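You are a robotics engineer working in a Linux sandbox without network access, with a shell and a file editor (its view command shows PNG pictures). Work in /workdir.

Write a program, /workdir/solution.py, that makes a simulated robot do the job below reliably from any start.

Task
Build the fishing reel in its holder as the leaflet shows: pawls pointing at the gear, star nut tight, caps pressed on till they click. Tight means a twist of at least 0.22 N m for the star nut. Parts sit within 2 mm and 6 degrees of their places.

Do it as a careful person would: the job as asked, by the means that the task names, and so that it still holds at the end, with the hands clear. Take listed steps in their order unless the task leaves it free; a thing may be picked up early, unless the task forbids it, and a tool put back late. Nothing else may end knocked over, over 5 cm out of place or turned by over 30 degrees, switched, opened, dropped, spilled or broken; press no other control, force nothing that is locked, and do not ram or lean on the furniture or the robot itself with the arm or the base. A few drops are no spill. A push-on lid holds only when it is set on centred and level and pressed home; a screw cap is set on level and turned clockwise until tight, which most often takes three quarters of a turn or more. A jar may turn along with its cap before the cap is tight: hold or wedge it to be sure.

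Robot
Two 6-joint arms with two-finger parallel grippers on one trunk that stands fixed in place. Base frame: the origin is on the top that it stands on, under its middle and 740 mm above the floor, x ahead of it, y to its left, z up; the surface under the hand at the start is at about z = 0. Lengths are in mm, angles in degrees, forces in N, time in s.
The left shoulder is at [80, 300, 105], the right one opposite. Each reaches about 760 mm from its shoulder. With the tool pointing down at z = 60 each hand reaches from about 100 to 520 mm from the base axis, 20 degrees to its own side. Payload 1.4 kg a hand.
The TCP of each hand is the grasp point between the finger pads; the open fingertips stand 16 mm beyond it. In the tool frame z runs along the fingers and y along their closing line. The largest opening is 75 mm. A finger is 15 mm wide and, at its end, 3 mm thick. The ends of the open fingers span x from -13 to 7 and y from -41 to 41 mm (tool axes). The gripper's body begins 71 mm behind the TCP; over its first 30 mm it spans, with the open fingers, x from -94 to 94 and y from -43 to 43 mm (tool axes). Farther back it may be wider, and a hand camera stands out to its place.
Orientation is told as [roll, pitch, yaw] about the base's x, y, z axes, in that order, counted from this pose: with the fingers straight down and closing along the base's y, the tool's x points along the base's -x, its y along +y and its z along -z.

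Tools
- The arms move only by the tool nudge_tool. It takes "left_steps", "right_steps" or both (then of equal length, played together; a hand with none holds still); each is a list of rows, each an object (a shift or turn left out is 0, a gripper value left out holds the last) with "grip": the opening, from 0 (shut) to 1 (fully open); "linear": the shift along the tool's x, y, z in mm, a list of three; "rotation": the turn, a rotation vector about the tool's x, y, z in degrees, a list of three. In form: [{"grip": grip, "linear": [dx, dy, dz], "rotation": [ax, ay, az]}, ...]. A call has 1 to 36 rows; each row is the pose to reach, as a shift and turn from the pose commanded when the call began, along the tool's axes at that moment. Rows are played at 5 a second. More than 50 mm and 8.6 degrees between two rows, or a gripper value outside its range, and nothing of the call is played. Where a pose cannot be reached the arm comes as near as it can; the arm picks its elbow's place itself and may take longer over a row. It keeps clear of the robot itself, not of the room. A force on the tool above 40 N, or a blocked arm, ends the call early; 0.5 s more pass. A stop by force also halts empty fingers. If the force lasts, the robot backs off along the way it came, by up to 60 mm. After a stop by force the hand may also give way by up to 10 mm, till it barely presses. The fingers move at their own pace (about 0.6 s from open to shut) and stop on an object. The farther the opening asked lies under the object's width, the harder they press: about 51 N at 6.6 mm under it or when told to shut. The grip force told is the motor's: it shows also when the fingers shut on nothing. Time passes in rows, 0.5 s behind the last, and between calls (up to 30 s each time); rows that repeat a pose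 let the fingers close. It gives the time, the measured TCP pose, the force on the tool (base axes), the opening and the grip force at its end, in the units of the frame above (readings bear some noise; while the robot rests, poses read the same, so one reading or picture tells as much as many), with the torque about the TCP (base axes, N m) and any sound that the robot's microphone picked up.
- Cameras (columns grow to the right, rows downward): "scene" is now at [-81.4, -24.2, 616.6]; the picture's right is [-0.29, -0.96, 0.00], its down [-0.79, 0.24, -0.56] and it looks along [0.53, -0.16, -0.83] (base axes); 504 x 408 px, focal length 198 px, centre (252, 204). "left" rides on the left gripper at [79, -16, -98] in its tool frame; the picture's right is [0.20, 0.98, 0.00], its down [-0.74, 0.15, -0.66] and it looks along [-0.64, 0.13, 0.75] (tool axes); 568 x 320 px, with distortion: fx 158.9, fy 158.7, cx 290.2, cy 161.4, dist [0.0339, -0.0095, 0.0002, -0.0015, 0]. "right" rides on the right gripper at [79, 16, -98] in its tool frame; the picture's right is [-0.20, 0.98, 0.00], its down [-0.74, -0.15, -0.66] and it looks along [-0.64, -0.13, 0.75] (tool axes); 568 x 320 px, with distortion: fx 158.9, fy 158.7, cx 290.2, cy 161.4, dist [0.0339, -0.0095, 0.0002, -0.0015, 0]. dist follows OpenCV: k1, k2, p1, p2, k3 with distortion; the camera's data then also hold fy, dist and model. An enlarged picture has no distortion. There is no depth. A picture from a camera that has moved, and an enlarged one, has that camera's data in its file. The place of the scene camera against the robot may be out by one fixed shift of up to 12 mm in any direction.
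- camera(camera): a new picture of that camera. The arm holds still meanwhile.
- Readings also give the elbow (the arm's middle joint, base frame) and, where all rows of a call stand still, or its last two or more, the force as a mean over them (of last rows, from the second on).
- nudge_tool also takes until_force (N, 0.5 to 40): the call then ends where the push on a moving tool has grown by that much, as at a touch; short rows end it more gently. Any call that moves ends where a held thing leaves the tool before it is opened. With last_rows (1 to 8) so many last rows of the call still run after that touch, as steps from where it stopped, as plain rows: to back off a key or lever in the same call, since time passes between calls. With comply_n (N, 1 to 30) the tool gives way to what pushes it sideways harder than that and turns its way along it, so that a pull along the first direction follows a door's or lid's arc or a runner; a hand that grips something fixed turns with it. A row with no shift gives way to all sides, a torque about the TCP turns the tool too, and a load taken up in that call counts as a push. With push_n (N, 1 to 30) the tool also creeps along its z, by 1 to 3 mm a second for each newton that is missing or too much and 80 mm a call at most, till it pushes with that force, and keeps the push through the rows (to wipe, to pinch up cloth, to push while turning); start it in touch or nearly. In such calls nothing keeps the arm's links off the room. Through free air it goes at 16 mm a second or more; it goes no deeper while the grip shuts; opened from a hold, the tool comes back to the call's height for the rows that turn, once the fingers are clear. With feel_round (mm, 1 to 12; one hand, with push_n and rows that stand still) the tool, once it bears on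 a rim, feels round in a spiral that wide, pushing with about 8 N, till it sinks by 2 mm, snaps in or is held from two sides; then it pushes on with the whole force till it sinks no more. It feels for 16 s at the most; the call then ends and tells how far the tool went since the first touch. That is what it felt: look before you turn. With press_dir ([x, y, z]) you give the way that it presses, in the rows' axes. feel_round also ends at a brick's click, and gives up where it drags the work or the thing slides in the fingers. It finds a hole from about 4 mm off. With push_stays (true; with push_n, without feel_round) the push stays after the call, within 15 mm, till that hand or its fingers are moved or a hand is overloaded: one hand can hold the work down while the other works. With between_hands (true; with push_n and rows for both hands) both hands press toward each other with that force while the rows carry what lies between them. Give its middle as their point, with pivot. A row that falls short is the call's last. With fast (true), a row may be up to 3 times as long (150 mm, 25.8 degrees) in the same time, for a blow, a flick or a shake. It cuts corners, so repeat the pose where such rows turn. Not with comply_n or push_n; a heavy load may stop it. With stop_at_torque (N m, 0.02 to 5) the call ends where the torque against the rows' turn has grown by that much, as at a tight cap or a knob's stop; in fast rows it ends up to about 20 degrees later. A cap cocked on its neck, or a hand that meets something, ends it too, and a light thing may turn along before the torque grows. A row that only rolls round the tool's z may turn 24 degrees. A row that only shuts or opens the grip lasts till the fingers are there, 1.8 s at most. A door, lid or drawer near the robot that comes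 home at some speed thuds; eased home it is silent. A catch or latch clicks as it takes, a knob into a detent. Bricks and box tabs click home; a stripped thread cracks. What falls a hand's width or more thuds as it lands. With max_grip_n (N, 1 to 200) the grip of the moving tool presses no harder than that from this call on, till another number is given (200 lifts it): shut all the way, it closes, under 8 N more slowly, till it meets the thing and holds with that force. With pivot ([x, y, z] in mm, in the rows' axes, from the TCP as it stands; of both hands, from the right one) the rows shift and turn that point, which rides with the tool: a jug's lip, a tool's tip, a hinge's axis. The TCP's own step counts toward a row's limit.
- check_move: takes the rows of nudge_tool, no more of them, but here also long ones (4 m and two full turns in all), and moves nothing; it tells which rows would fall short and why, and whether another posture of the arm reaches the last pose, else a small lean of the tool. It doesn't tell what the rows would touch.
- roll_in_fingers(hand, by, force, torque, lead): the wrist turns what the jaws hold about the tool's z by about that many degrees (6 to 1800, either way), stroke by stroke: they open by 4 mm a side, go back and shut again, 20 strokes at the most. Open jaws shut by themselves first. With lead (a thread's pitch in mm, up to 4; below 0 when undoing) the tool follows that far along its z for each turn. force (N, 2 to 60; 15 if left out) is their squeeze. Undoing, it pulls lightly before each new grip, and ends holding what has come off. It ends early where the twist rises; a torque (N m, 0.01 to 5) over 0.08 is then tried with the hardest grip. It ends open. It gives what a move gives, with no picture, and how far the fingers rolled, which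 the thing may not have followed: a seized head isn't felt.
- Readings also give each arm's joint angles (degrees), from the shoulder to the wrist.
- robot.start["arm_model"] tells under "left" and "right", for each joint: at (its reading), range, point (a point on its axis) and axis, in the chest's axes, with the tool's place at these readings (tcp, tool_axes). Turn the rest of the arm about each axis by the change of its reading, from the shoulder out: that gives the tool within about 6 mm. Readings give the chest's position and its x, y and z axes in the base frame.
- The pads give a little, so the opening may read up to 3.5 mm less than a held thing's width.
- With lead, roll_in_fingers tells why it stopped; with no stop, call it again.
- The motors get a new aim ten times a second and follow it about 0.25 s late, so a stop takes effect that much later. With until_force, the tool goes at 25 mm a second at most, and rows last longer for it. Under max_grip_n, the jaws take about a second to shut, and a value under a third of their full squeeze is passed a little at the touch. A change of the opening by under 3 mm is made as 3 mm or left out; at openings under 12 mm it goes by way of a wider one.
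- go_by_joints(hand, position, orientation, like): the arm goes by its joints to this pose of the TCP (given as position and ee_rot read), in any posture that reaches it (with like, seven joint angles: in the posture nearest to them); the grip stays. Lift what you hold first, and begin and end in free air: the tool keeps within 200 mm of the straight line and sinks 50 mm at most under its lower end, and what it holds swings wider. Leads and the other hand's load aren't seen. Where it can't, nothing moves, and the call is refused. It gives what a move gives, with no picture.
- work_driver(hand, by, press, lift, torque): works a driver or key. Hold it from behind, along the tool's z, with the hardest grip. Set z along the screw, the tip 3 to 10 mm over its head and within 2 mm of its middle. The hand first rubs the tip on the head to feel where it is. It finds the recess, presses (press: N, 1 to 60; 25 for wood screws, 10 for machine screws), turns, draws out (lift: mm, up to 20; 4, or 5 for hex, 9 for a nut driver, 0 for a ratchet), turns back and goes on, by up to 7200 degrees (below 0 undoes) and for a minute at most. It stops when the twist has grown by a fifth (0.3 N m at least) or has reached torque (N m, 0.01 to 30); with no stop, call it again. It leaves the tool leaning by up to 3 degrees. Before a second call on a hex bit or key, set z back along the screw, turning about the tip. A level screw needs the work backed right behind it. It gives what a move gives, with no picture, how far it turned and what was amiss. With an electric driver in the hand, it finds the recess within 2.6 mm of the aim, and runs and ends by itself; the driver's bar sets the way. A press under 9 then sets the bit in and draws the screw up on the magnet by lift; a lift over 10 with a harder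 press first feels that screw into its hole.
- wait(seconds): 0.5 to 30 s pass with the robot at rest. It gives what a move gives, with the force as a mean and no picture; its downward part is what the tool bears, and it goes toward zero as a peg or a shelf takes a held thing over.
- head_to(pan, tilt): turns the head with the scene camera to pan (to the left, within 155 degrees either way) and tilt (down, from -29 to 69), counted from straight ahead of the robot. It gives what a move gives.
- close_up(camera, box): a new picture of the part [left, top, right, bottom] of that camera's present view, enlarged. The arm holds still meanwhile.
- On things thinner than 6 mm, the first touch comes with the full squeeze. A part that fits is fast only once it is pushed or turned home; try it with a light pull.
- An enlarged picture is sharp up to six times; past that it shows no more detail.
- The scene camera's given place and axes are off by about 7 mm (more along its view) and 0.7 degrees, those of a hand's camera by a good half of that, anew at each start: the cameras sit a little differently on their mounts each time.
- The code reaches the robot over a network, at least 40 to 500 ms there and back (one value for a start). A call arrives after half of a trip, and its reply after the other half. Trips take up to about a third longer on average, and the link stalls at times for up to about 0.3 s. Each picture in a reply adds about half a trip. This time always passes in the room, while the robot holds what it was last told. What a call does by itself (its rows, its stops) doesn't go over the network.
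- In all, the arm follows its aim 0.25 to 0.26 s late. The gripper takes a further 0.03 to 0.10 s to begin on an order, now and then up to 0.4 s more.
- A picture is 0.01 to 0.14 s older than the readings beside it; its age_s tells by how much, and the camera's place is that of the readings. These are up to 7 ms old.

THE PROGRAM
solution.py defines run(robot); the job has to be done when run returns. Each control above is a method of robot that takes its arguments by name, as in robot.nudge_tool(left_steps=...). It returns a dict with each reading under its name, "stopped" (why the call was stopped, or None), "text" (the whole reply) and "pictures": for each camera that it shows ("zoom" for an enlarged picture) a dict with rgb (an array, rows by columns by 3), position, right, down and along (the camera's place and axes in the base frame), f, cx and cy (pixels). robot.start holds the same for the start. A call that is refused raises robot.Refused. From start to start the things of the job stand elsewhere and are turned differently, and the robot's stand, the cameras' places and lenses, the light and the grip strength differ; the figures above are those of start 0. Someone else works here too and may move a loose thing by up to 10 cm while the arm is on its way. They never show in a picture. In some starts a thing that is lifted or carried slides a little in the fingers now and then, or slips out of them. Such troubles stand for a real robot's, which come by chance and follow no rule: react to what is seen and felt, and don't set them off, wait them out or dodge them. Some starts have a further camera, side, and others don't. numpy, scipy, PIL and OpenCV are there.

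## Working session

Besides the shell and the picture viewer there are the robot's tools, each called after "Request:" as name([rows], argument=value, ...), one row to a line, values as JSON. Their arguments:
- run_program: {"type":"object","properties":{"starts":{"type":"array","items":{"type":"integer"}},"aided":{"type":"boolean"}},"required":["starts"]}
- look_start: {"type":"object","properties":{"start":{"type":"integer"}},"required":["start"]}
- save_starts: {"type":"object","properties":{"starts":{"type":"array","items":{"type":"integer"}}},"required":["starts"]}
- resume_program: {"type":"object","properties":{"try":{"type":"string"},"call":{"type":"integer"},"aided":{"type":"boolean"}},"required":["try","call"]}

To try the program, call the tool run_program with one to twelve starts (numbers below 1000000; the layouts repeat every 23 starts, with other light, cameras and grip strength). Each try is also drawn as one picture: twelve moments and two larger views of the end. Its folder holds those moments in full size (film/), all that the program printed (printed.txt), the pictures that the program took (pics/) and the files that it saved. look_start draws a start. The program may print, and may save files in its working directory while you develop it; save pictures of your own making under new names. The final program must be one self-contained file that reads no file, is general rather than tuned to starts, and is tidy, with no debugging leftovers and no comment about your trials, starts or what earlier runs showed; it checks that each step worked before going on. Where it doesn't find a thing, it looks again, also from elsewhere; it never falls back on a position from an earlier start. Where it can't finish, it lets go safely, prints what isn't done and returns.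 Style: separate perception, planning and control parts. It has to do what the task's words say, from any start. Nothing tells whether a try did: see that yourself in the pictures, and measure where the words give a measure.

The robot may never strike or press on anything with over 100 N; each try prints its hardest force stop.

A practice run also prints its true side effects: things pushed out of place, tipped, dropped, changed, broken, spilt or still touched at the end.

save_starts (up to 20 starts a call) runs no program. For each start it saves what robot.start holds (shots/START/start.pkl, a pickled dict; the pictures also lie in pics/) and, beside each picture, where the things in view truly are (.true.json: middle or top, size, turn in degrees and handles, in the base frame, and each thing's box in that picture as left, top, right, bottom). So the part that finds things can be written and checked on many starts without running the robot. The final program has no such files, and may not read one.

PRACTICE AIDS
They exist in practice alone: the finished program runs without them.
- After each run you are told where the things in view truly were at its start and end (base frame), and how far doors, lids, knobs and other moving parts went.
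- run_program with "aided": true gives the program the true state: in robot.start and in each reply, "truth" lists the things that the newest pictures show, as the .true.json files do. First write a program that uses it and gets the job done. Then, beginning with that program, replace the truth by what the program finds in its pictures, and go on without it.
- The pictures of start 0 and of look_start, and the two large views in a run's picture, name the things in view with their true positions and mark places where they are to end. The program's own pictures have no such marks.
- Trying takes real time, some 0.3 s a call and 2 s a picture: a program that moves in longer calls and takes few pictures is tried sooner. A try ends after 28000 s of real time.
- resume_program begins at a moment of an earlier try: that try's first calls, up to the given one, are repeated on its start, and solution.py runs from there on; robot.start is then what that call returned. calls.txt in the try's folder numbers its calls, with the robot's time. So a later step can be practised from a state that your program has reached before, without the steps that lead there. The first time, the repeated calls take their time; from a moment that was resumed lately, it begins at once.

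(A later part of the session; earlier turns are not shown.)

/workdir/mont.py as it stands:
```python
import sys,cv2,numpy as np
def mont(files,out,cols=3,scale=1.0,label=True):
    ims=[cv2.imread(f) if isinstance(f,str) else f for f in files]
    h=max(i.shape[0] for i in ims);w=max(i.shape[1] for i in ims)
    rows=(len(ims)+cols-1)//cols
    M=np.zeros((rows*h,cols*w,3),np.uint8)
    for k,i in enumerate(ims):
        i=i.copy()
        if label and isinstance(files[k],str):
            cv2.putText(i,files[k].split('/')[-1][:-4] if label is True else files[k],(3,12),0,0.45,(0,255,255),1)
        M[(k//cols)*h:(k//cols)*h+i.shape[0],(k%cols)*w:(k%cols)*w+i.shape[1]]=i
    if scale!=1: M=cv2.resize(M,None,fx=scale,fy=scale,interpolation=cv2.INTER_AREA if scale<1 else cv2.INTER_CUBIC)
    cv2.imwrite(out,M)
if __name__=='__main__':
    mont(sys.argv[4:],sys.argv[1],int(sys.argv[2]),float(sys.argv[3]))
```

```bash
cd /workdir && cat dev/trace.py lab.py && cat nearstat.py
```

```text
# ---- dev tracing ----
import pickle,time,os,traceback
np.set_printoptions(precision=1,suppress=True,linewidth=200)
_T=open('trace.txt','w');_N=[0];_B=[None];_RT=[0]
def T(*a): _T.write(f'{_RT[0]:6.1f} '+' '.join(f'{x:.2f}' if isinstance(x,float) else str(x) for x in a)+'\n');_T.flush()
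def _pack(v): return dict(png=cv2.imencode('.jpg',v.rgb[:,:,::-1],[1,96,cv2.IMWRITE_JPEG_SAMPLING_FACTOR,cv2.IMWRITE_JPEG_SAMPLING_FACTOR_444])[1],filled=cv2.imencode('.png',v.filled.astype('u1'))[1],f=v.f,centre=v.centre,pose=(v.pose.p,v.pose.R))
def _shot(tag,view,items,**kw):
    _N[0]+=1;os.makedirs('dbg',exist_ok=True)
    e=_pack(view);e.update(tag=tag,t=_RT[0],items=[(k.name,p.p,p.R) for k,p in items],**kw);pickle.dump(e,open(f'dbg/{_N[0]:04d}.pkl','wb'));return f'#{_N[0]}'
def _things(sc): return [(t.kind.name,t.pose.p,t.pose.R,t.state,t.merit) for t in sc.things]
def _wrap(cls,name):
    def deco(f):
        old=getattr(cls,name);setattr(cls,name,lambda *a,**k:f(old,*a,**k));return f
    return deco
@_wrap(Posture,'note')
def _(old,s,r): _RT[0]=r['t'];old(s,r)
@_wrap(Arm,'note')
def _(old,s,r):
    old(s,r);x=r['text']
    for l in x.split('\n'):
        if not(l.startswith(('left_','right_','chest','head ','t:','left joints allow','right joints allow')) or not l.strip()): T('  TEXT',l[:260])
    if r['stopped']: T('  STOPPED',r['stopped'])
@_wrap(HandEye,'follow')
def _(old,s,view,thing,others=(),*a,**k):
    t0=s.posture.tool;p0=thing.pose;L=[];g=globals();lo=g['locate']
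    g['locate']=lambda *a,**k:(L.append(lo(*a,**k)),L[-1])[1]
    try: f=old(s,view,thing,others,*a,**k)
    finally: g['locate']=lo
    t1=s.posture.tool
    n=_shot('follow',view,[(thing.kind,t0.inverse()@L[0].pose)],gap=s.posture.gap,tool=(t1.p,t1.R),read=s.posture.read,side=s.posture.linkage.side,things=_things(_B[0].scene))
    T('  follow',n,thing.kind.name,'ok' if f else 'FAIL',*(['ASTRAY'] if k.get('astray') else []),L[0].score,int(L[0].count),'tool',t1.p-t0.p,rotation_vector(t1.R@t0.R.T),'thing',(thing.pose.p-p0.p)[:2],round(wrap(thing.pose.yaw-p0.yaw),1));return f
_H=[None]
@_wrap(HandEye,'held')
def _(old,s,view,kind,exp,shift,*a):
    f=old(s,view,kind,exp,shift,*a)
    if shift is not SLIDING[0]: _H[0]=f;return f
    g=_H[0];w=f.score>max(g.score+.12,.3);b=f if w else g;n=_shot('held',view,[(kind,b.pose)],gap=s.posture.gap)
    T('  held',n,kind.name,b.score,'gap',s.posture.gap,'d',b.pose.p-exp.p,rotation_vector(b.pose.R@exp.R.T),'SLID from' if w else 'wide',(g if w else f).score);return f
@_wrap(HandEye,'calibrate')
def _(old,s): r=old(s);T('calib',r,s.mount.p);return r
@_wrap(HandEye,'look_round')
def _(old,s,sc,*a,**k):
    V=[];ov=s.view;s.view=lambda *a:(V.append(ov(*a)),V[-1])[1]
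    try: r=old(s,sc,*a,**k)
    finally: del s.view
    t=s.posture.tool;n=V[0] and _shot('round',V[0],[(x.kind,t.inverse()@x.pose) for x in r],gap=s.posture.gap,tool=(t.p,t.R))
    T(' round',n,[f'{x.kind.name} {x.merit:.2f} {x.pose.p[:2]}' for x in r],'err',s.posture.errors);return r
@_wrap(Scene,'survey')
def _(old,s,v):
    t=time.process_time();old(s,v);n=_shot('survey',v,[],qs={a.side:a.posture.read for a in _B[0].arms});T('survey',n,time.process_time()-t,len(s.things))
@_wrap(Bench,'survey')
def _(old,s): old(s);T('scene',[f'{x.kind.name[:9]} {x.merit:.2f} {x.pose.p[:2].astype(int)}' for x in s.scene.things])
@_wrap(Bench,'__init__')
def _(old,s,r): _B[0]=s;old(s,r)
@_wrap(Bench,'pick')
def _(old,s,arm,t,g): T('PICK',arm.side,t.kind.name,t.pose.p,'r',int(arm.linkage.reach_to(t.pose.p)),'way',int(wrap(g.way+t.pose.yaw-arm.linkage.direction_to(t.pose.p))),'lean',g.lean,'spare',g.spare);return old(s,arm,t,g)
@_wrap(Builder,'best_plan')
def _(old,s,t,seat,*a):
    r=old(s,t,seat,*a)
    if t in s.scene.things: T(' plan',t.kind.name,r and (r[0].side,round(float(r[1]),1),r[2].lean))
    return r
@_wrap(Bench,'set_down')
def _(old,s,arm,p,*a): T('SET_DOWN',arm.side,p.p);return old(s,arm,p,*a)
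@_wrap(Arm,'slide')
def _(old,s,tool,*a,**k):
    d=tool.p-s.tool.p;r=old(s,tool,*a,**k);P=(0,0,16)
    T('   slide',d,'miss',s.tool(P)-tool(P),round(s.tool.turn_to(tool),1),'F',np.array(s.reply[s.side+'_force']),*(['load z',s.load.pose.p[2]] if s.load else ['tip z',lowest_point(hand_shape(20),s.tool)[2]]),*(['push',s.push] if s.push else []));return r
@_wrap(Arm,'travel')
def _(old,s,st,*a,**k): T(' travel',s.side,[s.posture.tool_at(q).p.astype(int).tolist() for q in st]);return old(s,st,*a,**k)
@_wrap(HandEye,'seated')
def _(old,s,kind,place,rise,others):
    V=[];ov=s.view;s.view=lambda *a:(V.append(ov(*a)),V[-1])[1];L=[];g=globals();lo=g['refine'];g['refine']=lambda *a,**k:(L.append(lo(*a,**k)),L[-1])[1]
    try: b=old(s,kind,place,rise,others)
    finally: del s.view;g['refine']=lo
    t=s.posture.tool;n=V[0] and _shot('measure',V[0],[(kind,t.inverse()@b.pose)],gap=s.posture.gap,tool=(t.p,t.R),things=_things(_B[0].scene));r=place.inverse()@b.pose
    T(' MEASURE',n,kind.name,b.score,int(b.count),r.p,round(r.yaw,1),round(r.tilt,1),'rival',max([f.score for f in L if abs(f.pose.p[2]-b.pose.p[2])>2 and f.count>.3*b.count]+[0.]));return b
@_wrap(Builder,'straighten')
def _(old,s,arm,seat,a): T('TURN',a);return old(s,arm,seat,a)
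@_wrap(Bench,'in_the_way')
def _(old,s,arm,t): r=old(s,arm,t);T('DRAG blocker of',t.kind.name,r and r.kind.name);return r
_ps=plan_stroke
def plan_stroke(room,t,*a):
    r=_ps(room,t,*a);T('DRAG',t.kind.name,'r',int(room.posture.linkage.reach_to(t.pose.p)),r and ('lean',int(angle_between(r.tool.axis,-UP)),'q',room.posture.nearest_joints(r.poses(t)[0])[0].astype(int),'style',r.style,'len',int(norm(r.shift))));return r
@_wrap(Builder,'press_home')
def _(old,s,*a): T('PRESS');return old(s,*a)
@_wrap(Arm,'swing')
def _(old,s,t,ab,an,*a,**k):
    r=old(s,t,ab,an,*a,**k)
    if s.load: T('  swing',an,'z',s.load.pose.p[2],'xy',(s.load.pose.p-ab)[:2],'ft',s.twist,'gap',s.gap)
    return r
@_wrap(Posture,'felt')
def _(old,s,p,h): T('  felt',p[2]-h);old(s,p,h)
@_wrap(Arm,'close')
def _(old,s,f): old(s,f);T('  closed',s.gap,s.reply[s.side+'_finger_force'])
@_wrap(Builder,'fit')
def _(old,s,seat):
    if seat not in s.fitted: pickle.dump(_state(s),open(f'state{SEATS.index(seat)}.pkl','wb'))
    T('==== FIT',SEATS.index(seat),seat.kind.name,'call',s.robot.n,'cpu',int(time.process_time()));return old(s,seat)
def _state(s):
    return dict(things=[(t.kind.name,t.pose.p,t.pose.R,t.state,{k.name:v for k,v in t.merits.items()},t.unsure) for t in s.scene.things],maps=(s.scene.bare,s.scene.foreign,s.scene.searched),n=s.robot.n,
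      arms=[(a.aim,a.trail,a.posture.errors,a.posture.covariance,a.eye.mount.p,a.eye.mount.R) for a in s.arms])
_TR={}
def _truth(tr):
    for t in (tr['things'] if isinstance(tr,dict) else tr):
        key=t['name'];v=(tuple(t.get('centre',t.get('top',()))),t.get('yaw'),*(['tilt',t['tilt']] if t.get('tilt') else []))
        if key not in _TR: _TR[key]=[];_TR.setdefault('first',T('TRUTH0',t) or 1)
        if v not in _TR[key]:
            if _RT[0]>0: T('      TRUTH',key,*v)
            _TR[key].append(v)
class _Robot:
    def __init__(s,r): s._r=r;s.n=0;s.start=r.start;s.Refused=r.Refused
    def __getattr__(s,k):
        f=getattr(s._r,k)
        def g(**kw):
            s.n+=1;r=f(**kw)
            if r.get('truth'): _truth(r['truth'])
            return r
        return g
_print=print
def print(*a): T('PRINT',*a);_print(f'{_RT[0]:.0f}',*a)
_run=run
_RESUME=None
def _resume(robot,k,st):
    r=robot.wait(seconds=0.5);r['pictures']={n:robot.camera(camera=n)['pictures'][n] for n in('scene','left','right')}
    robot.start=r;robot.n+=st['n'];b=Builder(robot);K={k.name:k for k in globals().values() if isinstance(k,Kind)}
    for nm,p,R,state,m,u in st['things']:
        t=Thing(K[nm],Pose(p,R),{K[a]:v for a,v in m.items()},u);t.state=state;t.turned=state==LOOSE or k in(11,12) and nm=='spool';b.scene.things.append(t)
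    b.fitted={seat:min(b.scene.all_of(seat.kind,FITTED),key=lambda t:norm(t.pose.p-b.seat_pose(seat).p)) for seat in SEATS[:k]}
    b.scene.bare,b.scene.foreign,b.scene.searched=st['maps'];b.scene.map_clutter()
    for a,x in zip(b.arms,st['arms']):
        a.aim,a.trail,a.posture.errors,a.posture.covariance=x[:4];a.eye.mount=Pose(*x[4:6])
    _hook(b,k,st)
def _hook(b,k,st):
    try:
        b.fitter=b.arms[1]
        for seat in STEPS[STEPS.index(SEATS[k]):]: b.fit(seat)
    except Stuck as e: print('not done:',e)
    b.finish()
def run(robot):
    try: _resume(_Robot(robot),*_RESUME) if _RESUME else _run(_Robot(robot))
    except Exception: print(traceback.format_exc()[-900:])
    T('END cpu',time.process_time())
import glob,pickle,sys,time,json,os
for _f in sorted(glob.glob('/workdir/src/*.py')):
    if _f.split('/')[-1][:2]<os.environ.get('UPTO','99'): exec(compile(open(_f).read(),_f,'exec'))
from mont import mont
np.set_printoptions(precision=2,suppress=True,linewidth=160)
def draw(view,shape,pose,others=(),gain=1.0,up=1,im=None,col=(0,255,255),spacing=5):
    if im is None:
        im=(255*(view.rgb[:,:,::-1]/255.)**(1/gain)).astype('u1').copy()
        if up!=1: im=cv2.resize(im,None,fx=up,fy=up,interpolation=cv2.INTER_CUBIC)
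    for u,v in view.outline(shape,pose,spacing,others)[1]:
        cv2.circle(im,(int(((u+.5)*up-.5)*16),int(((v+.5)*up-.5)*16)),8,col,-1,cv2.LINE_AA,4)
    return im
def tagged(run):
    L=pickle.load(open(run+'/log.pkl','rb'));out=[]
    for e in L:
        if e[0]=='go': rd=e[-1];side=e[1]
        if e[0]=='tag': out.append(dict(name=e[1],P=e[2],rd=rd,side=side,pics=[],run=run))
        if e[0]=='pic' and e[2] is not None and out: out[-1]['pics'].append(e[-1]['pictures']['zoom'])
    return out
def toolpose(r,s):
    e=r[s+'_ee_rot'];return Pose(r[s+'_position'],rot_z(e[2])@rot_y(e[1])@rot_x(e[0])@TOOL_DOWN)
def undist(p,z=2):
    K=np.array([[p['f'],0,p['cx']-.5],[0,p['fy'],p['cy']-.5],[0,0,1]]);K2=np.array([[p['f']*z,0,283.5],[0,p['f']*z,119.5],[0,0,1]])
    m=cv2.initUndistortRectifyMap(K,np.array(p['dist'],float),None,K2,(568,320),cv2.CV_32FC1)
    return dict(p,rgb=cv2.remap(p['rgb'],*m,cv2.INTER_CUBIC),f=p['f']*z,cx=284,cy=120)
NAMES={'reel back plate':'plate','check pawl':'pawl','ratchet gear':'gear','ball bearing':'bearing','line spool':'spool','cork washer':'washer','pressure plate':'pplate','spacer sleeve':'sleeve','reel handle':'handle','line guard':'guard','star nut':'star','spindle cap':'scap','handle cap':'hcap'}
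def truth(s):
    th={}
    for f in glob.glob(f'/workdir/shots/{s}/pics/*.true.json'):
        for t in json.load(open(f))['things']: th[(t['name'],tuple(t['centre']))]=t
    return list(th.values())
def unpack(e):
    rgb=cv2.imdecode(e['png'],1)[:,:,::-1].copy()
    return View(rgb,e['f'],e['centre'],Pose(*e['pose']),(),cv2.imdecode(e['filled'],0)>0)
def loadlog(run): return pickle.load(open(run+'/log.pkl','rb'))
try: KINDS={'reel back plate':PLATE,'check pawl':PAWL,'ratchet gear':GEAR,'ball bearing':BEARING,'line spool':SPOOL,'cork washer':WASHER,'pressure plate':PRESSURE_PLATE,'spacer sleeve':SLEEVE,'reel handle':HANDLE,'line guard':GUARD,'star nut':NUT,'spindle cap':SPINDLE_CAP,'handle cap':HANDLE_CAP,'washer rest':REST}
except NameError: pass
def detect_all(v):
    F=Finder(v);res=[]
    for k,r in((HOLDER,85),(PLATE,60),(SPOOL,54)):
        g=F.large(k,(300,0),700,r)
        if g and g.merit>0.25: F.explain(k.shape,g.pose,4);res.append(g)
    return res+F.small()
def true_view(v,T,res=None,tol=60):
    from scipy.optimize import least_squares
    res=res or detect_all(v);A=[];B=[]
    for g in res:
        if g.merit<.45 or g.kind in(HOLDER,PLATE,PAWL): continue
        kk=REST if g.kind is REST_WITH_WASHER else g.kind
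        c=[np.array(t['centre']) for t in T if KINDS.get(t['name']) is kk]
        if not c: continue
        c=min(c,key=lambda c:norm(flat(c-g.pose.p)));z=kk.shape.height*.75
        if norm(flat(c-g.pose.p))<tol: A.append(v.project(g.pose.p+z*UP));B.append(flat(c)+z*UP)
    A=np.array(A);B=np.array(B)
    def mv(x):
        w=copy.copy(v);w.pose=v.pose.turned(rotation(x[3:])).shifted(x[:3]);return w
    r=least_squares(lambda x:np.r_[(mv(x).project(B)-A).ravel()/.7,x/[10,10,10,2,2,2]],np.zeros(6),loss='soft_l1')
    return mv(r.x),r.x,np.abs(r.fun[:-6]).mean()*.7,len(A)
def topview(v,x0,x1,y0,y1,z=0,k=2,grid=20):
    G=np.dstack(np.meshgrid(np.arange(x0,x1,1/k),np.arange(y1,y0,-1/k),[z]));im=cv2.remap(v.rgb[:,:,::-1],v.project(G).astype('f4'),None,cv2.INTER_CUBIC)
    im=(255*(im/255)**.6).astype('u1')
    for x in range(math.ceil(x0/grid)*grid,x1,grid):
        cv2.putText(im,str(x),(int((x-x0)*k)-8,10),0,.33,(0,255,255))
        for y in range(math.ceil(y0/grid)*grid,y1,grid): cv2.circle(im,(int((x-x0)*k),int((y1-y)*k)),1,(0,255,255),-1);cv2.putText(im,str(y),(0,int((y1-y)*k)+3),0,.33,(0,255,255))
    return im
def tv(s,tag,i):
    e=[e for e in loadlog(f'runs/013_start{s}') if e['tag']==tag][i];v=unpack(e);v.pose=Pose(*pickle.load(open('v/trueposes.pkl','rb'))[s,tag,i]);v.e=e;return v
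def sideview(v,o,u0,u1,z0,z1,k=2,grid=20,e=None):
    o=np.array(o,float)
    if e is None: e=unit(np.cross(flat(o-v.pose.p),UP))
    G=np.dstack(np.meshgrid(np.arange(u0,u1,1/k),np.arange(z1,z0,-1/k)));G=o+G[...,:1]*e+G[...,1:]*UP
    im=cv2.remap(v.rgb[:,:,::-1],v.project(G).astype('f4'),None,cv2.INTER_CUBIC);im=(255*(im/255)**.5).astype('u1')
    for x in range(math.ceil(u0/grid)*grid,u1,grid):
        cv2.putText(im,str(x),(int((x-u0)*k)-8,10),0,.33,(0,255,255))
        for y in range(math.ceil(z0/grid)*grid,z1,grid): cv2.circle(im,(int((x-u0)*k),int((z1-y)*k)),1,(0,255,255),-1);cv2.putText(im,str(y),(0,int((z1-y)*k)+3),0,.33,(0,255,255))
    print('across',e,'elev',math.degrees(math.atan2(v.pose.p[2]-o[2],norm(flat(v.pose.p-o)))))
    return im
def allkinds(): return {k.name:k for k in globals().values() if isinstance(k,Kind)}
def dbg(run,n):
    e=pickle.load(open(glob.glob(f'/workdir/runs/{run}/dbg/{n:04d}.pkl')[0],'rb'));v=unpack(e)
    if 'gap' in e: v.blockers=[(hand_shape(round(e['gap'],1)),Pose())]
    return e,v
def show(run,ns,cols=3,out='/workdir/v/a.png',w=568,gain=1.3):
    ims=[];K=allkinds()
    for n in ns:
        e,v=dbg(run,n);k=min(w/v.size[0],w*.8/v.size[1])
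        if k<1: v=v.shrunk(k)
        up=k if k>1 else 1
        im=draw(v,FEET,Pose((0,0,-1e5)),gain=gain,up=up)
        for nm,p,R in e['items']: draw(v,K[nm].shape,Pose(p,R),im=im,up=up,spacing=7/up)
        cv2.putText(im,f"{n} {e['tag']} "+','.join(i[0][:8] for i in e['items']),(3,12),0,.45,(0,255,255));ims.append(im)
    mont(ims,out,cols)
class FakeRobot:
    class Refused(Exception): pass
    def __init__(s,n=1): s.start=pickle.load(open(f'/workdir/shots/{n}/start.pkl','rb'))
def load_state(run,k):
    st=pickle.load(open(glob.glob(f'/workdir/runs/{run}/state{k}.pkl')[0],'rb'));b=Builder(FakeRobot());K=allkinds()
    for nm,p,R,state,m,u in st['things']:
        t=Thing(K[nm],Pose(p,R),{K[a]:v for a,v in m.items()},u);t.state=state;b.scene.things.append(t)
    b.scene.bare,b.scene.foreign,b.scene.searched=st['maps'];b.scene.map_clutter()
    for a,x in zip(b.arms,st['arms']):
        a.aim,a.trail,a.posture.errors,a.posture.covariance=x[:4];a.posture.read=a.aim.copy();a.eye.mount=Pose(*x[4:6])
    return b
import sys,glob,re,numpy as np
# per insertion: near-fit corrections, attempts
for d in sorted(glob.glob(f'runs/{sys.argv[1]}*')):
    L=[re.sub(r'\s+',' ',l.replace('[ ','[')).strip() for l in open(d+'/trace.txt')];fit='';out=[];prev=None
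    for l in L:
        if '==== FIT' in l: fit=' '.join(l.split()[3:5])
        m=re.search(r'follow (#\d+) (back plate|spool|holder) (ok|FAIL) (?:ASTRAY )?([\d.]+) (\d+) tool \[(.*?)\] \[.*?\] thing \[(.*?)\]',l)
        if m and prev==m[2] and m[2]!='holder':
            t=np.array(m[6].split(),float)[:2];h=np.array(m[7].split(),float);e=np.linalg.norm(h-t)
            if m[3]=='FAIL': out.append(f'{fit}:{m[1]} F{m[4]}/{m[5]}')
            elif e>1.2: out.append(f'{fit}:{m[1]} {e:.1f}mm {m[4]}/{m[5]}')
        prev=m[2] if m else None
    print(d[9:],len(out),'; '.join(out)[:900])
```

```bash
cd /workdir && cat src/55_planning.py
```

```text
# ======================================================================================================
# Planning: how each part is held, where it goes, and how the arm gets there
# ======================================================================================================

PARKED, ASIDE = (100, 300, 215, 26), (0, 200, 205, 26)
OFF_MAST, OFF_SHOULDER, OFF_OTHER_ARM = 10.0, 14.0, 26.0
UPRIGHT_LEANS = (10, 17, 3, 24, -8)
LEANS = UPRIGHT_LEANS + (31, 38, 44)
LONG_LEANS = LEANS + (47, 50, 54, 58, 62, 66, 70)
DRAWN = (PAWL, GEAR, BEARING, PRESSURE_PLATE, SLEEVE, NUT, SPINDLE_CAP, HANDLE, HANDLE_CAP)
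ALL_WAYS = tuple(range(0, 360, 15))


class Hold:
    """A way to hold a kind: the hand's directions in the part's frame, the part's width between the fingers,
    the height of the fingertips' lowest corner on it, and the height of what they can touch first, if anything."""

    def __init__(self, ways, width, height=0.0, floor=0.0, force=200.0):
        self.ways, self.width, self.height, self.floor, self.force = ways, width, height, floor, force

    def clearance(self, kind):
        """How far above its grip the hand is clear of the part."""
        return kind.shape.height - self.height + 10

    def tool(self, way, lean):
        """The tool's pose in the part's frame."""
        axes = tool_axes(way, lean)
        tips = 0.06 * lean * heading(way) + (self.height + 6.4 * abs(math.sin(math.radians(lean)))) * UP
        return Pose(tips - FINGERTIP * axes[:, 2], axes)


HOLDS = {
    PLATE: [Hold(ALL_WAYS, 12, 45, None), Hold(ALL_WAYS, 12, 60, None)],
    PAWL: [Hold(tuple(half + k for half in (0, 180) for k in (-24, -12, 0, 12, 24)), 14.8, 3.0)],
    GEAR: [Hold(tuple(11.25 + 22.5 * k for k in range(16)), 36.3)],
    BEARING: [Hold(ALL_WAYS, 24, 0.8)],
    SPOOL: [Hold(ALL_WAYS, 35.8, 23.65, 23.65)],
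    WASHER: [Hold(ALL_WAYS, 34, -2.0, None, 12.0), Hold(ALL_WAYS, 34, force=12.0)],
    PRESSURE_PLATE: [Hold(ALL_WAYS, 34)],
    SLEEVE: [Hold(ALL_WAYS, 20)],
    NUT: [Hold(tuple(range(30, 360, 60)), 44, 1.5)],
    SPINDLE_CAP: [Hold(ALL_WAYS, 19, 1.5)],
    HANDLE: [Hold(ALL_WAYS, 18, 9, None), Hold(ALL_WAYS, 18, 16, None)],
    HANDLE_CAP: [Hold(ALL_WAYS, 16, 1.5)],
    GUARD: [Hold((0, 180), 11.8, 28, None), Hold((90, 270), 45.6, 30, None)],
}
SPANNER_HOLD = Hold(tuple(range(0, 360, 60)), 38, -1.5)
PRESSING_GAPS = {PLATE: 0, PAWL: 10, GEAR: 17, BEARING: 16, SPOOL: 28, WASHER: 20, PRESSURE_PLATE: 20, SLEEVE: 15.5,
                 SPINDLE_CAP: 0, HANDLE: 11.5, HANDLE_CAP: 0, GUARD: 0}


class Seat:
    """A part's place on another thing. The part goes straight down onto it from the entry height,
    and may be let go up to the drop above it. A firm seat is a push fit."""

    def __init__(self, kind, base, x, y, z, entry, yaw=0.0, drop=0.0, firm=False):
        self.kind, self.base, self.pose = kind, base, Pose.upright(x, y, z, yaw)
        self.rise, self.drop, self.firm = entry - z, drop, firm


SEATS = [
    Seat(PLATE, HOLDER, 0, 0, HOLDER_TOP, 30),
    Seat(PAWL, PLATE, PAWL_PIN, 0, 5.8, PAWL_PIN_TOP, 180, drop=2),
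    Seat(PAWL, PLATE, -PAWL_PIN, 0, 5.8, PAWL_PIN_TOP, drop=2),
    Seat(GEAR, PLATE, 0, 0, 7.0, SPINDLE_TOP, drop=24),
    Seat(BEARING, PLATE, 0, 0, 16.0, SPINDLE_TOP, drop=12, firm=True),
    Seat(SPOOL, PLATE, 0, 0, 18.0, SPINDLE_TOP, 20),
    Seat(BEARING, PLATE, 0, 0, 46.0, SPINDLE_TOP, drop=12, firm=True),
    Seat(WASHER, PLATE, 0, 0, 54.0, SPINDLE_TOP, drop=7),
    Seat(PRESSURE_PLATE, PLATE, 0, 0, 57.0, SPINDLE_TOP, drop=3),
    Seat(SLEEVE, PLATE, 0, 0, 65.0, SPINDLE_TOP, drop=3),
    Seat(NUT, PLATE, 0, 0, 77.0, SPINDLE_TOP),
    Seat(SPINDLE_CAP, PLATE, 0, 0, 90.3, SPINDLE_TOP, firm=True),
    Seat(HANDLE, SPOOL, HANDLE_PIN, 0, 23.65, HANDLE_PIN_TOP, drop=3),
    Seat(HANDLE, SPOOL, -HANDLE_PIN, 0, 23.65, HANDLE_PIN_TOP, drop=3),
    Seat(HANDLE_CAP, SPOOL, HANDLE_PIN, 0, 49.0, HANDLE_PIN_TOP, firm=True),
    Seat(HANDLE_CAP, SPOOL, -HANDLE_PIN, 0, 49.0, HANDLE_PIN_TOP, firm=True),
    Seat(GUARD, PLATE, 0, GUARD_PINS, 4.6, GUARD_PIN_TOP),
]
STEPS = SEATS[:5] + SEATS[1:3] + SEATS[5:]  # the pawls are checked once more before the spool hides them
CLICKING = (SPINDLE_CAP, HANDLE_CAP)


class Grasp:
    """A hold with one direction and lean: the part's pose in the tool's frame, and the room on each side of it."""

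    def __init__(self, hold, way, lean, spare=6.0):
        self.hold, self.way, self.lean, self.spare = hold, way, lean, spare
        self.part = hold.tool(way, lean).inverse()

    @property
    def opening(self):
        return self.hold.width + 2 * self.spare


class Room:
    """The free room for one arm, among the things of the scene, the robot's mast and the rods of its other arm."""

    def __init__(self, scene, posture, other_arm, but=()):
        self.posture = posture
        shapes = [thing.placed for thing in scene.things if thing.state != HELD and thing not in but]
        self.points = np.concatenate([pose(shape.cloud) for shape, pose in shapes] + [scene.clutter] + FEET.solids[0].cloud(6.0))
        self.tree = cKDTree(self.points)
        self.rods = [(MAST.solids[0], OFF_MAST)] + [(other_arm[0], OFF_SHOULDER)]
        self.rods += [(rod, OFF_OTHER_ARM) for rod in other_arm[1:]]

    def around_hand(self, tool, gap, above=-FAR, load=None):
        """The distance from the hand, and from its load, to the nearest point above some height."""
        points = self.points[self.tree.query_ball_point(tool((-10, 0, -45)), 150)]
        points = points[points[:, 2] > above]
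        least = tool(camera_shape(self.posture.linkage.sign).corners)[:, 2].min()
        least = min(least, tool(hand_shape(round(gap)).pieces[-1])[:, 2].min())
        if len(points):
            local = tool.inverse()(points)
            shapes = [(hand_shape(round(gap)), local), (camera_shape(self.posture.linkage.sign), local)]
            shapes += [(load[0], load[1].inverse()(local))] if load else []
            least = min([least] + [shape.distances(inner).min() for shape, inner in shapes])
        return float(least)

    def around_arm(self, joints):
        rods = self.posture.linkage.links(joints + self.posture.errors[:6])
        least = min(min(rod.a[2], rod.b[2]) - rod.radius for rod in rods)
        for rod in rods:
            near = self.tree.query_ball_point((rod.a + rod.b) / 2, norm(rod.b - rod.a) / 2 + rod.radius + 20)
            least = min([least] + ([rod.distances(self.points[near]).min()] if near else []))
        return float(least)

    def off_robot(self, joints, gap=30.0, load=None):
        """How much farther the arm is from the rest of the robot, and from refused poses, than it has to be."""
        linkage = self.posture.linkage
        links, tool = linkage.links(joints), linkage.tool(joints)
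        hand = tool(hand_points(linkage.sign, 10 * round(gap / 10)))
        if load:
            hand = np.concatenate([hand, (tool @ load[1])(load[0].corners[::3])])
        points = np.concatenate([hand] + [link.a + shares(7) * (link.b - link.a) for link in links])
        radii = np.repeat([0.0] + [link.radius for link in links], [len(hand)] + [7] * len(links))
        gaps = [(rod.distances(points) - radii).min() - margin for rod, margin in self.rods]
        gaps += [rod.distances(hand).min() - OFF_SHOULDER for rod in (Capsule(flat(linkage.base), linkage.base, 45), links[0])]
        gaps += [norm(tool.p - pose.p) + 2 * tool.turn_to(pose) - 30 for pose in self.posture.shunned]
        return float(min(gaps))

    def around(self, joints, gap, load=None):
        tool = self.posture.tool_at(joints)
        lowest = min(lowest_point(hand_shape(round(gap)), tool)[2], lowest_point(load[0], tool @ load[1])[2] if load else FAR)
        return min(self.around_hand(tool, gap, load=load), self.around_arm(joints), 10 + self.off_robot(joints, gap, load), lowest)

    def effort(self, tool, least_room=3.0):
        """How awkward a pose is for the arm; infinite where it can't be taken."""
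        joints, room = self.posture.nearest_joints(tool)
        apart = self.off_robot(joints) if room >= least_room else -FAR
        if apart < -12:
            return math.inf
        crowded = max(0.0, 30 - apart) / 8 + max(0.0, -apart) / 3
        return max(0.0, 10 - room) / 4 + abs(joints[4]) / 40 + (joints[5] / 100) ** 2 + crowded

    def tightness(self, tool, gap, wanted, least):
        """How cramped it is for a hand that comes straight down to a pose; infinite where it doesn't fit."""
        room = self.around_hand(tool, gap, lowest_point(hand_shape(round(gap)), tool)[2] + wanted / 2)
        if room < least or self.around_arm(self.posture.nearest_joints(tool)[0]) < 3:
            return math.inf
        return 3 * max(0.0, wanted - room) / wanted

    def route(self, goal, gap, load=None):
        """Joint angles to pass on the way to a goal, as low as is safe, or None if no way is free."""
        start, linkage = self.posture.read, self.posture.linkage
        ends = [(self.posture.tool_at(joints), self.around(joints, gap, load)) for joints in (start, goal)]

        def leaving(joints, height, way):
            """Straight up, and then: no more, drawn in, tucked in, or swung to the front."""
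            tool = self.posture.tool_at(joints)
            lifted = tool.raised(max(0.0, height - tool.p[2]))
            inward = max(0.0, linkage.reach_to(tool.p) - 220) * heading(linkage.direction_to(tool.p))
            up = self.posture.nearest_joints(lifted)[0]
            return [joints, up, (up, self.posture.nearest_joints(lifted.shifted(-inward))[0],
                                 linkage.station(joints[0] * linkage.sign, 175, max(height, 205), 26), up * [0.6, 1, 1, 1, 1, 1])[way]]

        def spare_room(path, bar):
            worst = FAR
            for a, b in zip(path, path[1:]):
                steps = 1 + int(norm(linkage.tool(a).p - linkage.tool(b).p) / 20 + np.abs(b - a).max() / 8)
                for joints in np.linspace(a, b, steps + 1)[1:]:
                    place = self.posture.tool_at(joints).p
                    needed = min([16.0] + [room - 2 + 0.3 * norm(place - tool.p) for tool, room in ends])
                    worst = min(worst, self.around(joints, gap, load) - needed)
                    if worst < bar:
                        return worst
            return worst

        best, most = None, -9.0
        options = itertools.product((0, 70, 100, 135, 170, 210, 260), range(4), range(4))
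        for height, out, back in sorted(options, key=lambda option: max(1, *option[1:])):
            path = leaving(start, height, out) + leaving(goal, height, back)[::-1]
            room = spare_room(path, most)
            if room > most:
                best, most = [b for a, b in zip(path, path[1:]) if np.abs(b - a).max() > 0.01], room
            if most >= 0:
                break
        return best


def lowest_point(shape, pose):
    corners = pose(shape.corners)
    return corners[corners[:, 2].argmin()]


def grasps_of(room, thing, leans):
    """The grasps that an arm can take on a thing as it stands, each with its cost, the best first."""
    found = []
    for rank, hold in enumerate(HOLDS[thing.kind]):
        for way, lean in itertools.product(hold.ways, leans if thing.pose.p[2] + hold.height > -1 else ()):
            tool = thing.pose @ hold.tool(way, lean)
            cost = rank + abs(lean - 10) / 12 + room.effort(tool) + 0.3 * room.effort(tool.raised(hold.clearance(thing.kind)), 0.5)
            if cost < math.inf and thing.kind.shape.distances(hold.tool(way, lean)(fingertips(hold.width + 2))).min() > -0.5:
                found.append((cost, Grasp(hold, way, lean)))
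    return sorted(found, key=lambda item: item[0])


def fingertips(gap):
    return np.concatenate([piece for piece in hand_shape(round(gap)).pieces[:-2]])


def crowding(room, thing, grasp):
    """How cramped a grasp is. The fingers open less wide where that helps."""
    options = []
    for spare in (6.0, 3.5):
        cost = room.tightness(thing.pose @ grasp.part.inverse(), grasp.hold.width + 2 * spare, min(spare, 5.0), 1.5)
        options.append((cost + (6 - spare) / 2, spare))
        if cost == 0:
            break
    cost, grasp.spare = min(options)
    return cost


def first_grasp(room, thing):
    """The best of all grasps on a thing that have room, or None."""
    return next((grasp for _, grasp in grasps_of(room, thing, LONG_LEANS) if crowding(room, thing, grasp) < math.inf), None)


class Setting:
    """How a held part is set down: its pose there, and how far above that the hand has to let go."""

    def __init__(self, turn, short, cost):
        self.turn, self.short, self.cost = turn, short, cost


def settings_of(room, kind, grasp, place, rise, drop, known=None, turns=None, slack=0.0):
    """The best way to set a held part straight down on a place from some height, or None. Slack lessens the margins."""
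    known = {} if known is None else known
    period = kind.period or 15
    options = []
    for turn in np.arange(0, 360, period) if turns is None else turns:
        key = (round(grasp.way + turn) % 360, grasp.lean, grasp.hold)
        if key not in known:
            tool = place @ Pose(R=rot_z(turn)) @ grasp.part.inverse()
            known[key] = (0.0, 0.5 * room.effort(tool, 3 - 2 * slack) + room.effort(tool.raised(rise + 8), 3 - 2 * slack))
            if known[key][1] < math.inf:
                shorts = np.linspace(0, drop, 1 + min(int(drop / 2), 5))
                costs = [short / 10 + max(room.tightness(tool.raised(short), grasp.hold.width + wider, 5.0, 1.5 - 1.5 * slack)
                                          for wider in (0, 7)) for short in shorts]
                known[key] = (shorts[np.argmin(costs)], known[key][1] + min(costs))
        options.append(Setting(turn, *known[key]))
    best = min(options, key=lambda setting: setting.cost)
    return best if best.cost < math.inf else None


def plan_move(room, thing, place, rise, drop, leans=LEANS, turns=None):
    """The best grasp that lets an arm take a thing and set it on a place: cost and grasp, or None."""
    best, known = None, {}
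    for cost, grasp in grasps_of(room, thing, leans):
        if best and cost + 0.5 > best[0]:
            break
        setting = settings_of(room, thing.kind, grasp, place, rise, drop, known, turns)
        if setting and (best is None or cost + setting.cost < best[0]):
            cost += setting.cost + crowding(room, thing, grasp)
            if cost < (best[0] if best else math.inf):
                best = (cost, grasp)
    return best


def plan_press(room, kind, place, rise):
    """The tool's pose with its fingertips on top of a part in its place, or None."""
    height, options = min(kind.shape.height, 36.0) if kind is SPOOL else kind.shape.height, []
    for way, lean in itertools.product(ALL_WAYS, LEANS):
        tool = place @ Hold((), 0, height).tool(way, lean).shifted(0.17 * np.sign(lean) * min(abs(lean), 24) * heading(way))
        options.append((abs(lean - 3) / 12 + room.effort(tool) + room.effort(tool.raised(rise)), tool))
    for cost, tool in sorted(options, key=lambda option: option[0]):
        if cost < math.inf and room.tightness(tool, PRESSING_GAPS[kind] + 3, 5.0, 1.5) < math.inf:
            return tool
    return None


class Stroke:
    """A pose of the shut hand on a thing, told from the thing's foot, and the shift that draws the thing along."""

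    def __init__(self, style, tool, shift):
        self.style, self.tool, self.shift = style, tool, shift

    def poses(self, thing):
        return [self.tool.shifted(thing.pose.p + share * self.shift) for share in (0, 0.5, 1)]


def plan_stroke(room, thing, farthest=45.0, failed=()):
    """How an arm can draw a far thing nearer, or None. The hand lies on its side, with the fingertips behind
    the thing or in its bore. Styles of stroke that have failed are put last."""
    shape, linkage, options = thing.kind.shape, room.posture.linkage, []
    tips = fingertips(0)[fingertips(0)[:, 2] > 0]
    styles = {(shape.radius + 3, 90): 0, (shape.radius + 3, 66): 1.5, (3, 66): 2, (0, 66): 3, (3, 90): 5, (-3, 90): 7}
    for turn, lean, sign, style in itertools.product((0, -12, 12, -24, 24, -36, 36), range(40, 75, 2), (1, -1), styles):
        direction = linkage.direction_to(thing.pose.p) + turn
        axes = tool_axes(direction, lean, sign * style[1])
        corners = tips @ axes.T
        lowest = corners[corners[:, 2] < corners[:, 2].min() + 0.3].mean(0)
        tool = Pose(style[0] * heading(direction) + (shape.height - 1) * UP - lowest, axes)
        cost = room.effort(tool.shifted(thing.pose.p)) + lean / 12 + styles[style] + 4 * failed.count(style)
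        for share in (1, 0.5) if cost < math.inf else ():
            stroke = Stroke(style, tool, -share * farthest * heading(direction))
            ahead = thing.pose.p + stroke.shift + 8 * UP - np.outer((0, 25, 50), heading(direction - turn))
            options.append((cost + 2 / share + max(0.0, 30 + shape.radius - room.tree.query(ahead)[0].min()) / 8, stroke))
    for least, (_, stroke) in itertools.product((6.0, 1.5), sorted(options, key=lambda option: option[0])):
        load = (shape, stroke.poses(thing)[0].inverse() @ thing.pose)
        if all(room.around_hand(tool, 0, load=load) > least and room.around_arm(room.posture.nearest_joints(tool)[0]) > 3
               and room.effort(tool) < math.inf for tool in stroke.poses(thing)):
            return stroke
    return None


def free_swing(room, tool, about, gap):
    """How far the hand can turn clockwise about an upright axis."""
    for angle in range(0, 220, 10):
        turned = tool.turned(rot_z(-angle), about)
        if room.effort(turned) + room.effort(turned.raised(12), 1.0) == math.inf or room.tightness(turned.raised(8), gap, 5.0, 1.5) == math.inf:
            return angle - 10
    return 210


def spanner_grasp(room, nut):
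    """The grasp from which a hand can turn the nut farthest: that angle, and the grasp."""
    grasps = [Grasp(SPANNER_HOLD, way, 0) for way in SPANNER_HOLD.ways]
    swings = [(free_swing(room, nut.pose @ grasp.part.inverse(), nut.pose.p, 62), grasp) for grasp in grasps]
    return max(swings, key=lambda swing: swing[0])


def viewpoint(room, point, distance, hidden=lambda eye: 0.0, gap=50.0):
    """Joint angles from which the hand's camera looks down on a point from about some distance, or None.

    A function tells which share of what is to be seen is hidden from a camera's place.
    """
    linkage = room.posture.linkage
    options = []
    offsets = (35, 75), (55, 110), (85, 145), (130, 150), (190, 170), (260, 200)
    for turn, lean, (back, height) in itertools.product((0, -25, 25, -50, 50, -80, 80, -110, 110), (5, 20, 35, 50), offsets):
        direction = linkage.direction_to(point) + turn
        tool = Pose(point - back * heading(direction) + height * UP, tool_axes(direction, lean))
        cost = room.effort(tool) + lean / 25 + abs(math.hypot(back, height) - distance) / 30
        options.append((cost + (8 * hidden(tool(lens_of(linkage.sign))) if cost < math.inf else 0), tool))
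    for cost, tool in sorted(options, key=lambda option: option[0]):
        joints = room.posture.nearest_joints(tool)[0]
        if cost < math.inf and min(room.around_hand(tool, gap), room.around_arm(joints), 12 + room.off_robot(joints, gap)) > 22:
            return joints
    return None


def with_twins(kind, turns):
    """Some turns of a kind, with all those after which it looks the same."""
    return [turn + twin for turn in turns for twin in np.arange(0, 360, kind.period or 15)]


def free_spots(scene, thing, linkage, goal, reach=320.0, away_from=None):
    """Places on the bare table with room around them, at about some reach of an arm; the handiest first."""
    taken = ~ndimage.binary_closing(scene.bare, iterations=2) | scene.unknown
    for shape, pose in [(FEET, Pose())] + [other.placed for other in scene.things if other.state != HELD]:
        taken |= (shape.distances(pose.inverse()(CELLS.reshape(-1, 3))) < 6).reshape(taken.shape)
    room = CELL * ndimage.distance_transform_edt(~taken) - thing.kind.shape.radius

    def distances(point):
        return np.linalg.norm(CELLS - flat(point), axis=2)

    fitter = np.array([linkage.base[0], math.copysign(linkage.base[1], goal[1]), 0])
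    cost = np.maximum(np.abs(distances(linkage.base) - reach) - 70, 0) + np.maximum(distances(fitter) - 450, 0)
    cost += 3 * np.maximum(55 - room, 0) + 0.1 * distances(goal) + 3 * np.maximum(170 - CELLS[..., 0], 0)
    if away_from is not None:
        cost += 4 * np.maximum(300 - distances(away_from), 0)
    cost[room < 8] = math.inf
    spots = []
    while len(spots) < 10 and cost.min() < 600:
        spots.append(CELLS.reshape(-1, 3)[cost.argmin()])
        cost[distances(spots[-1]) < 45] = math.inf
    return spots
```

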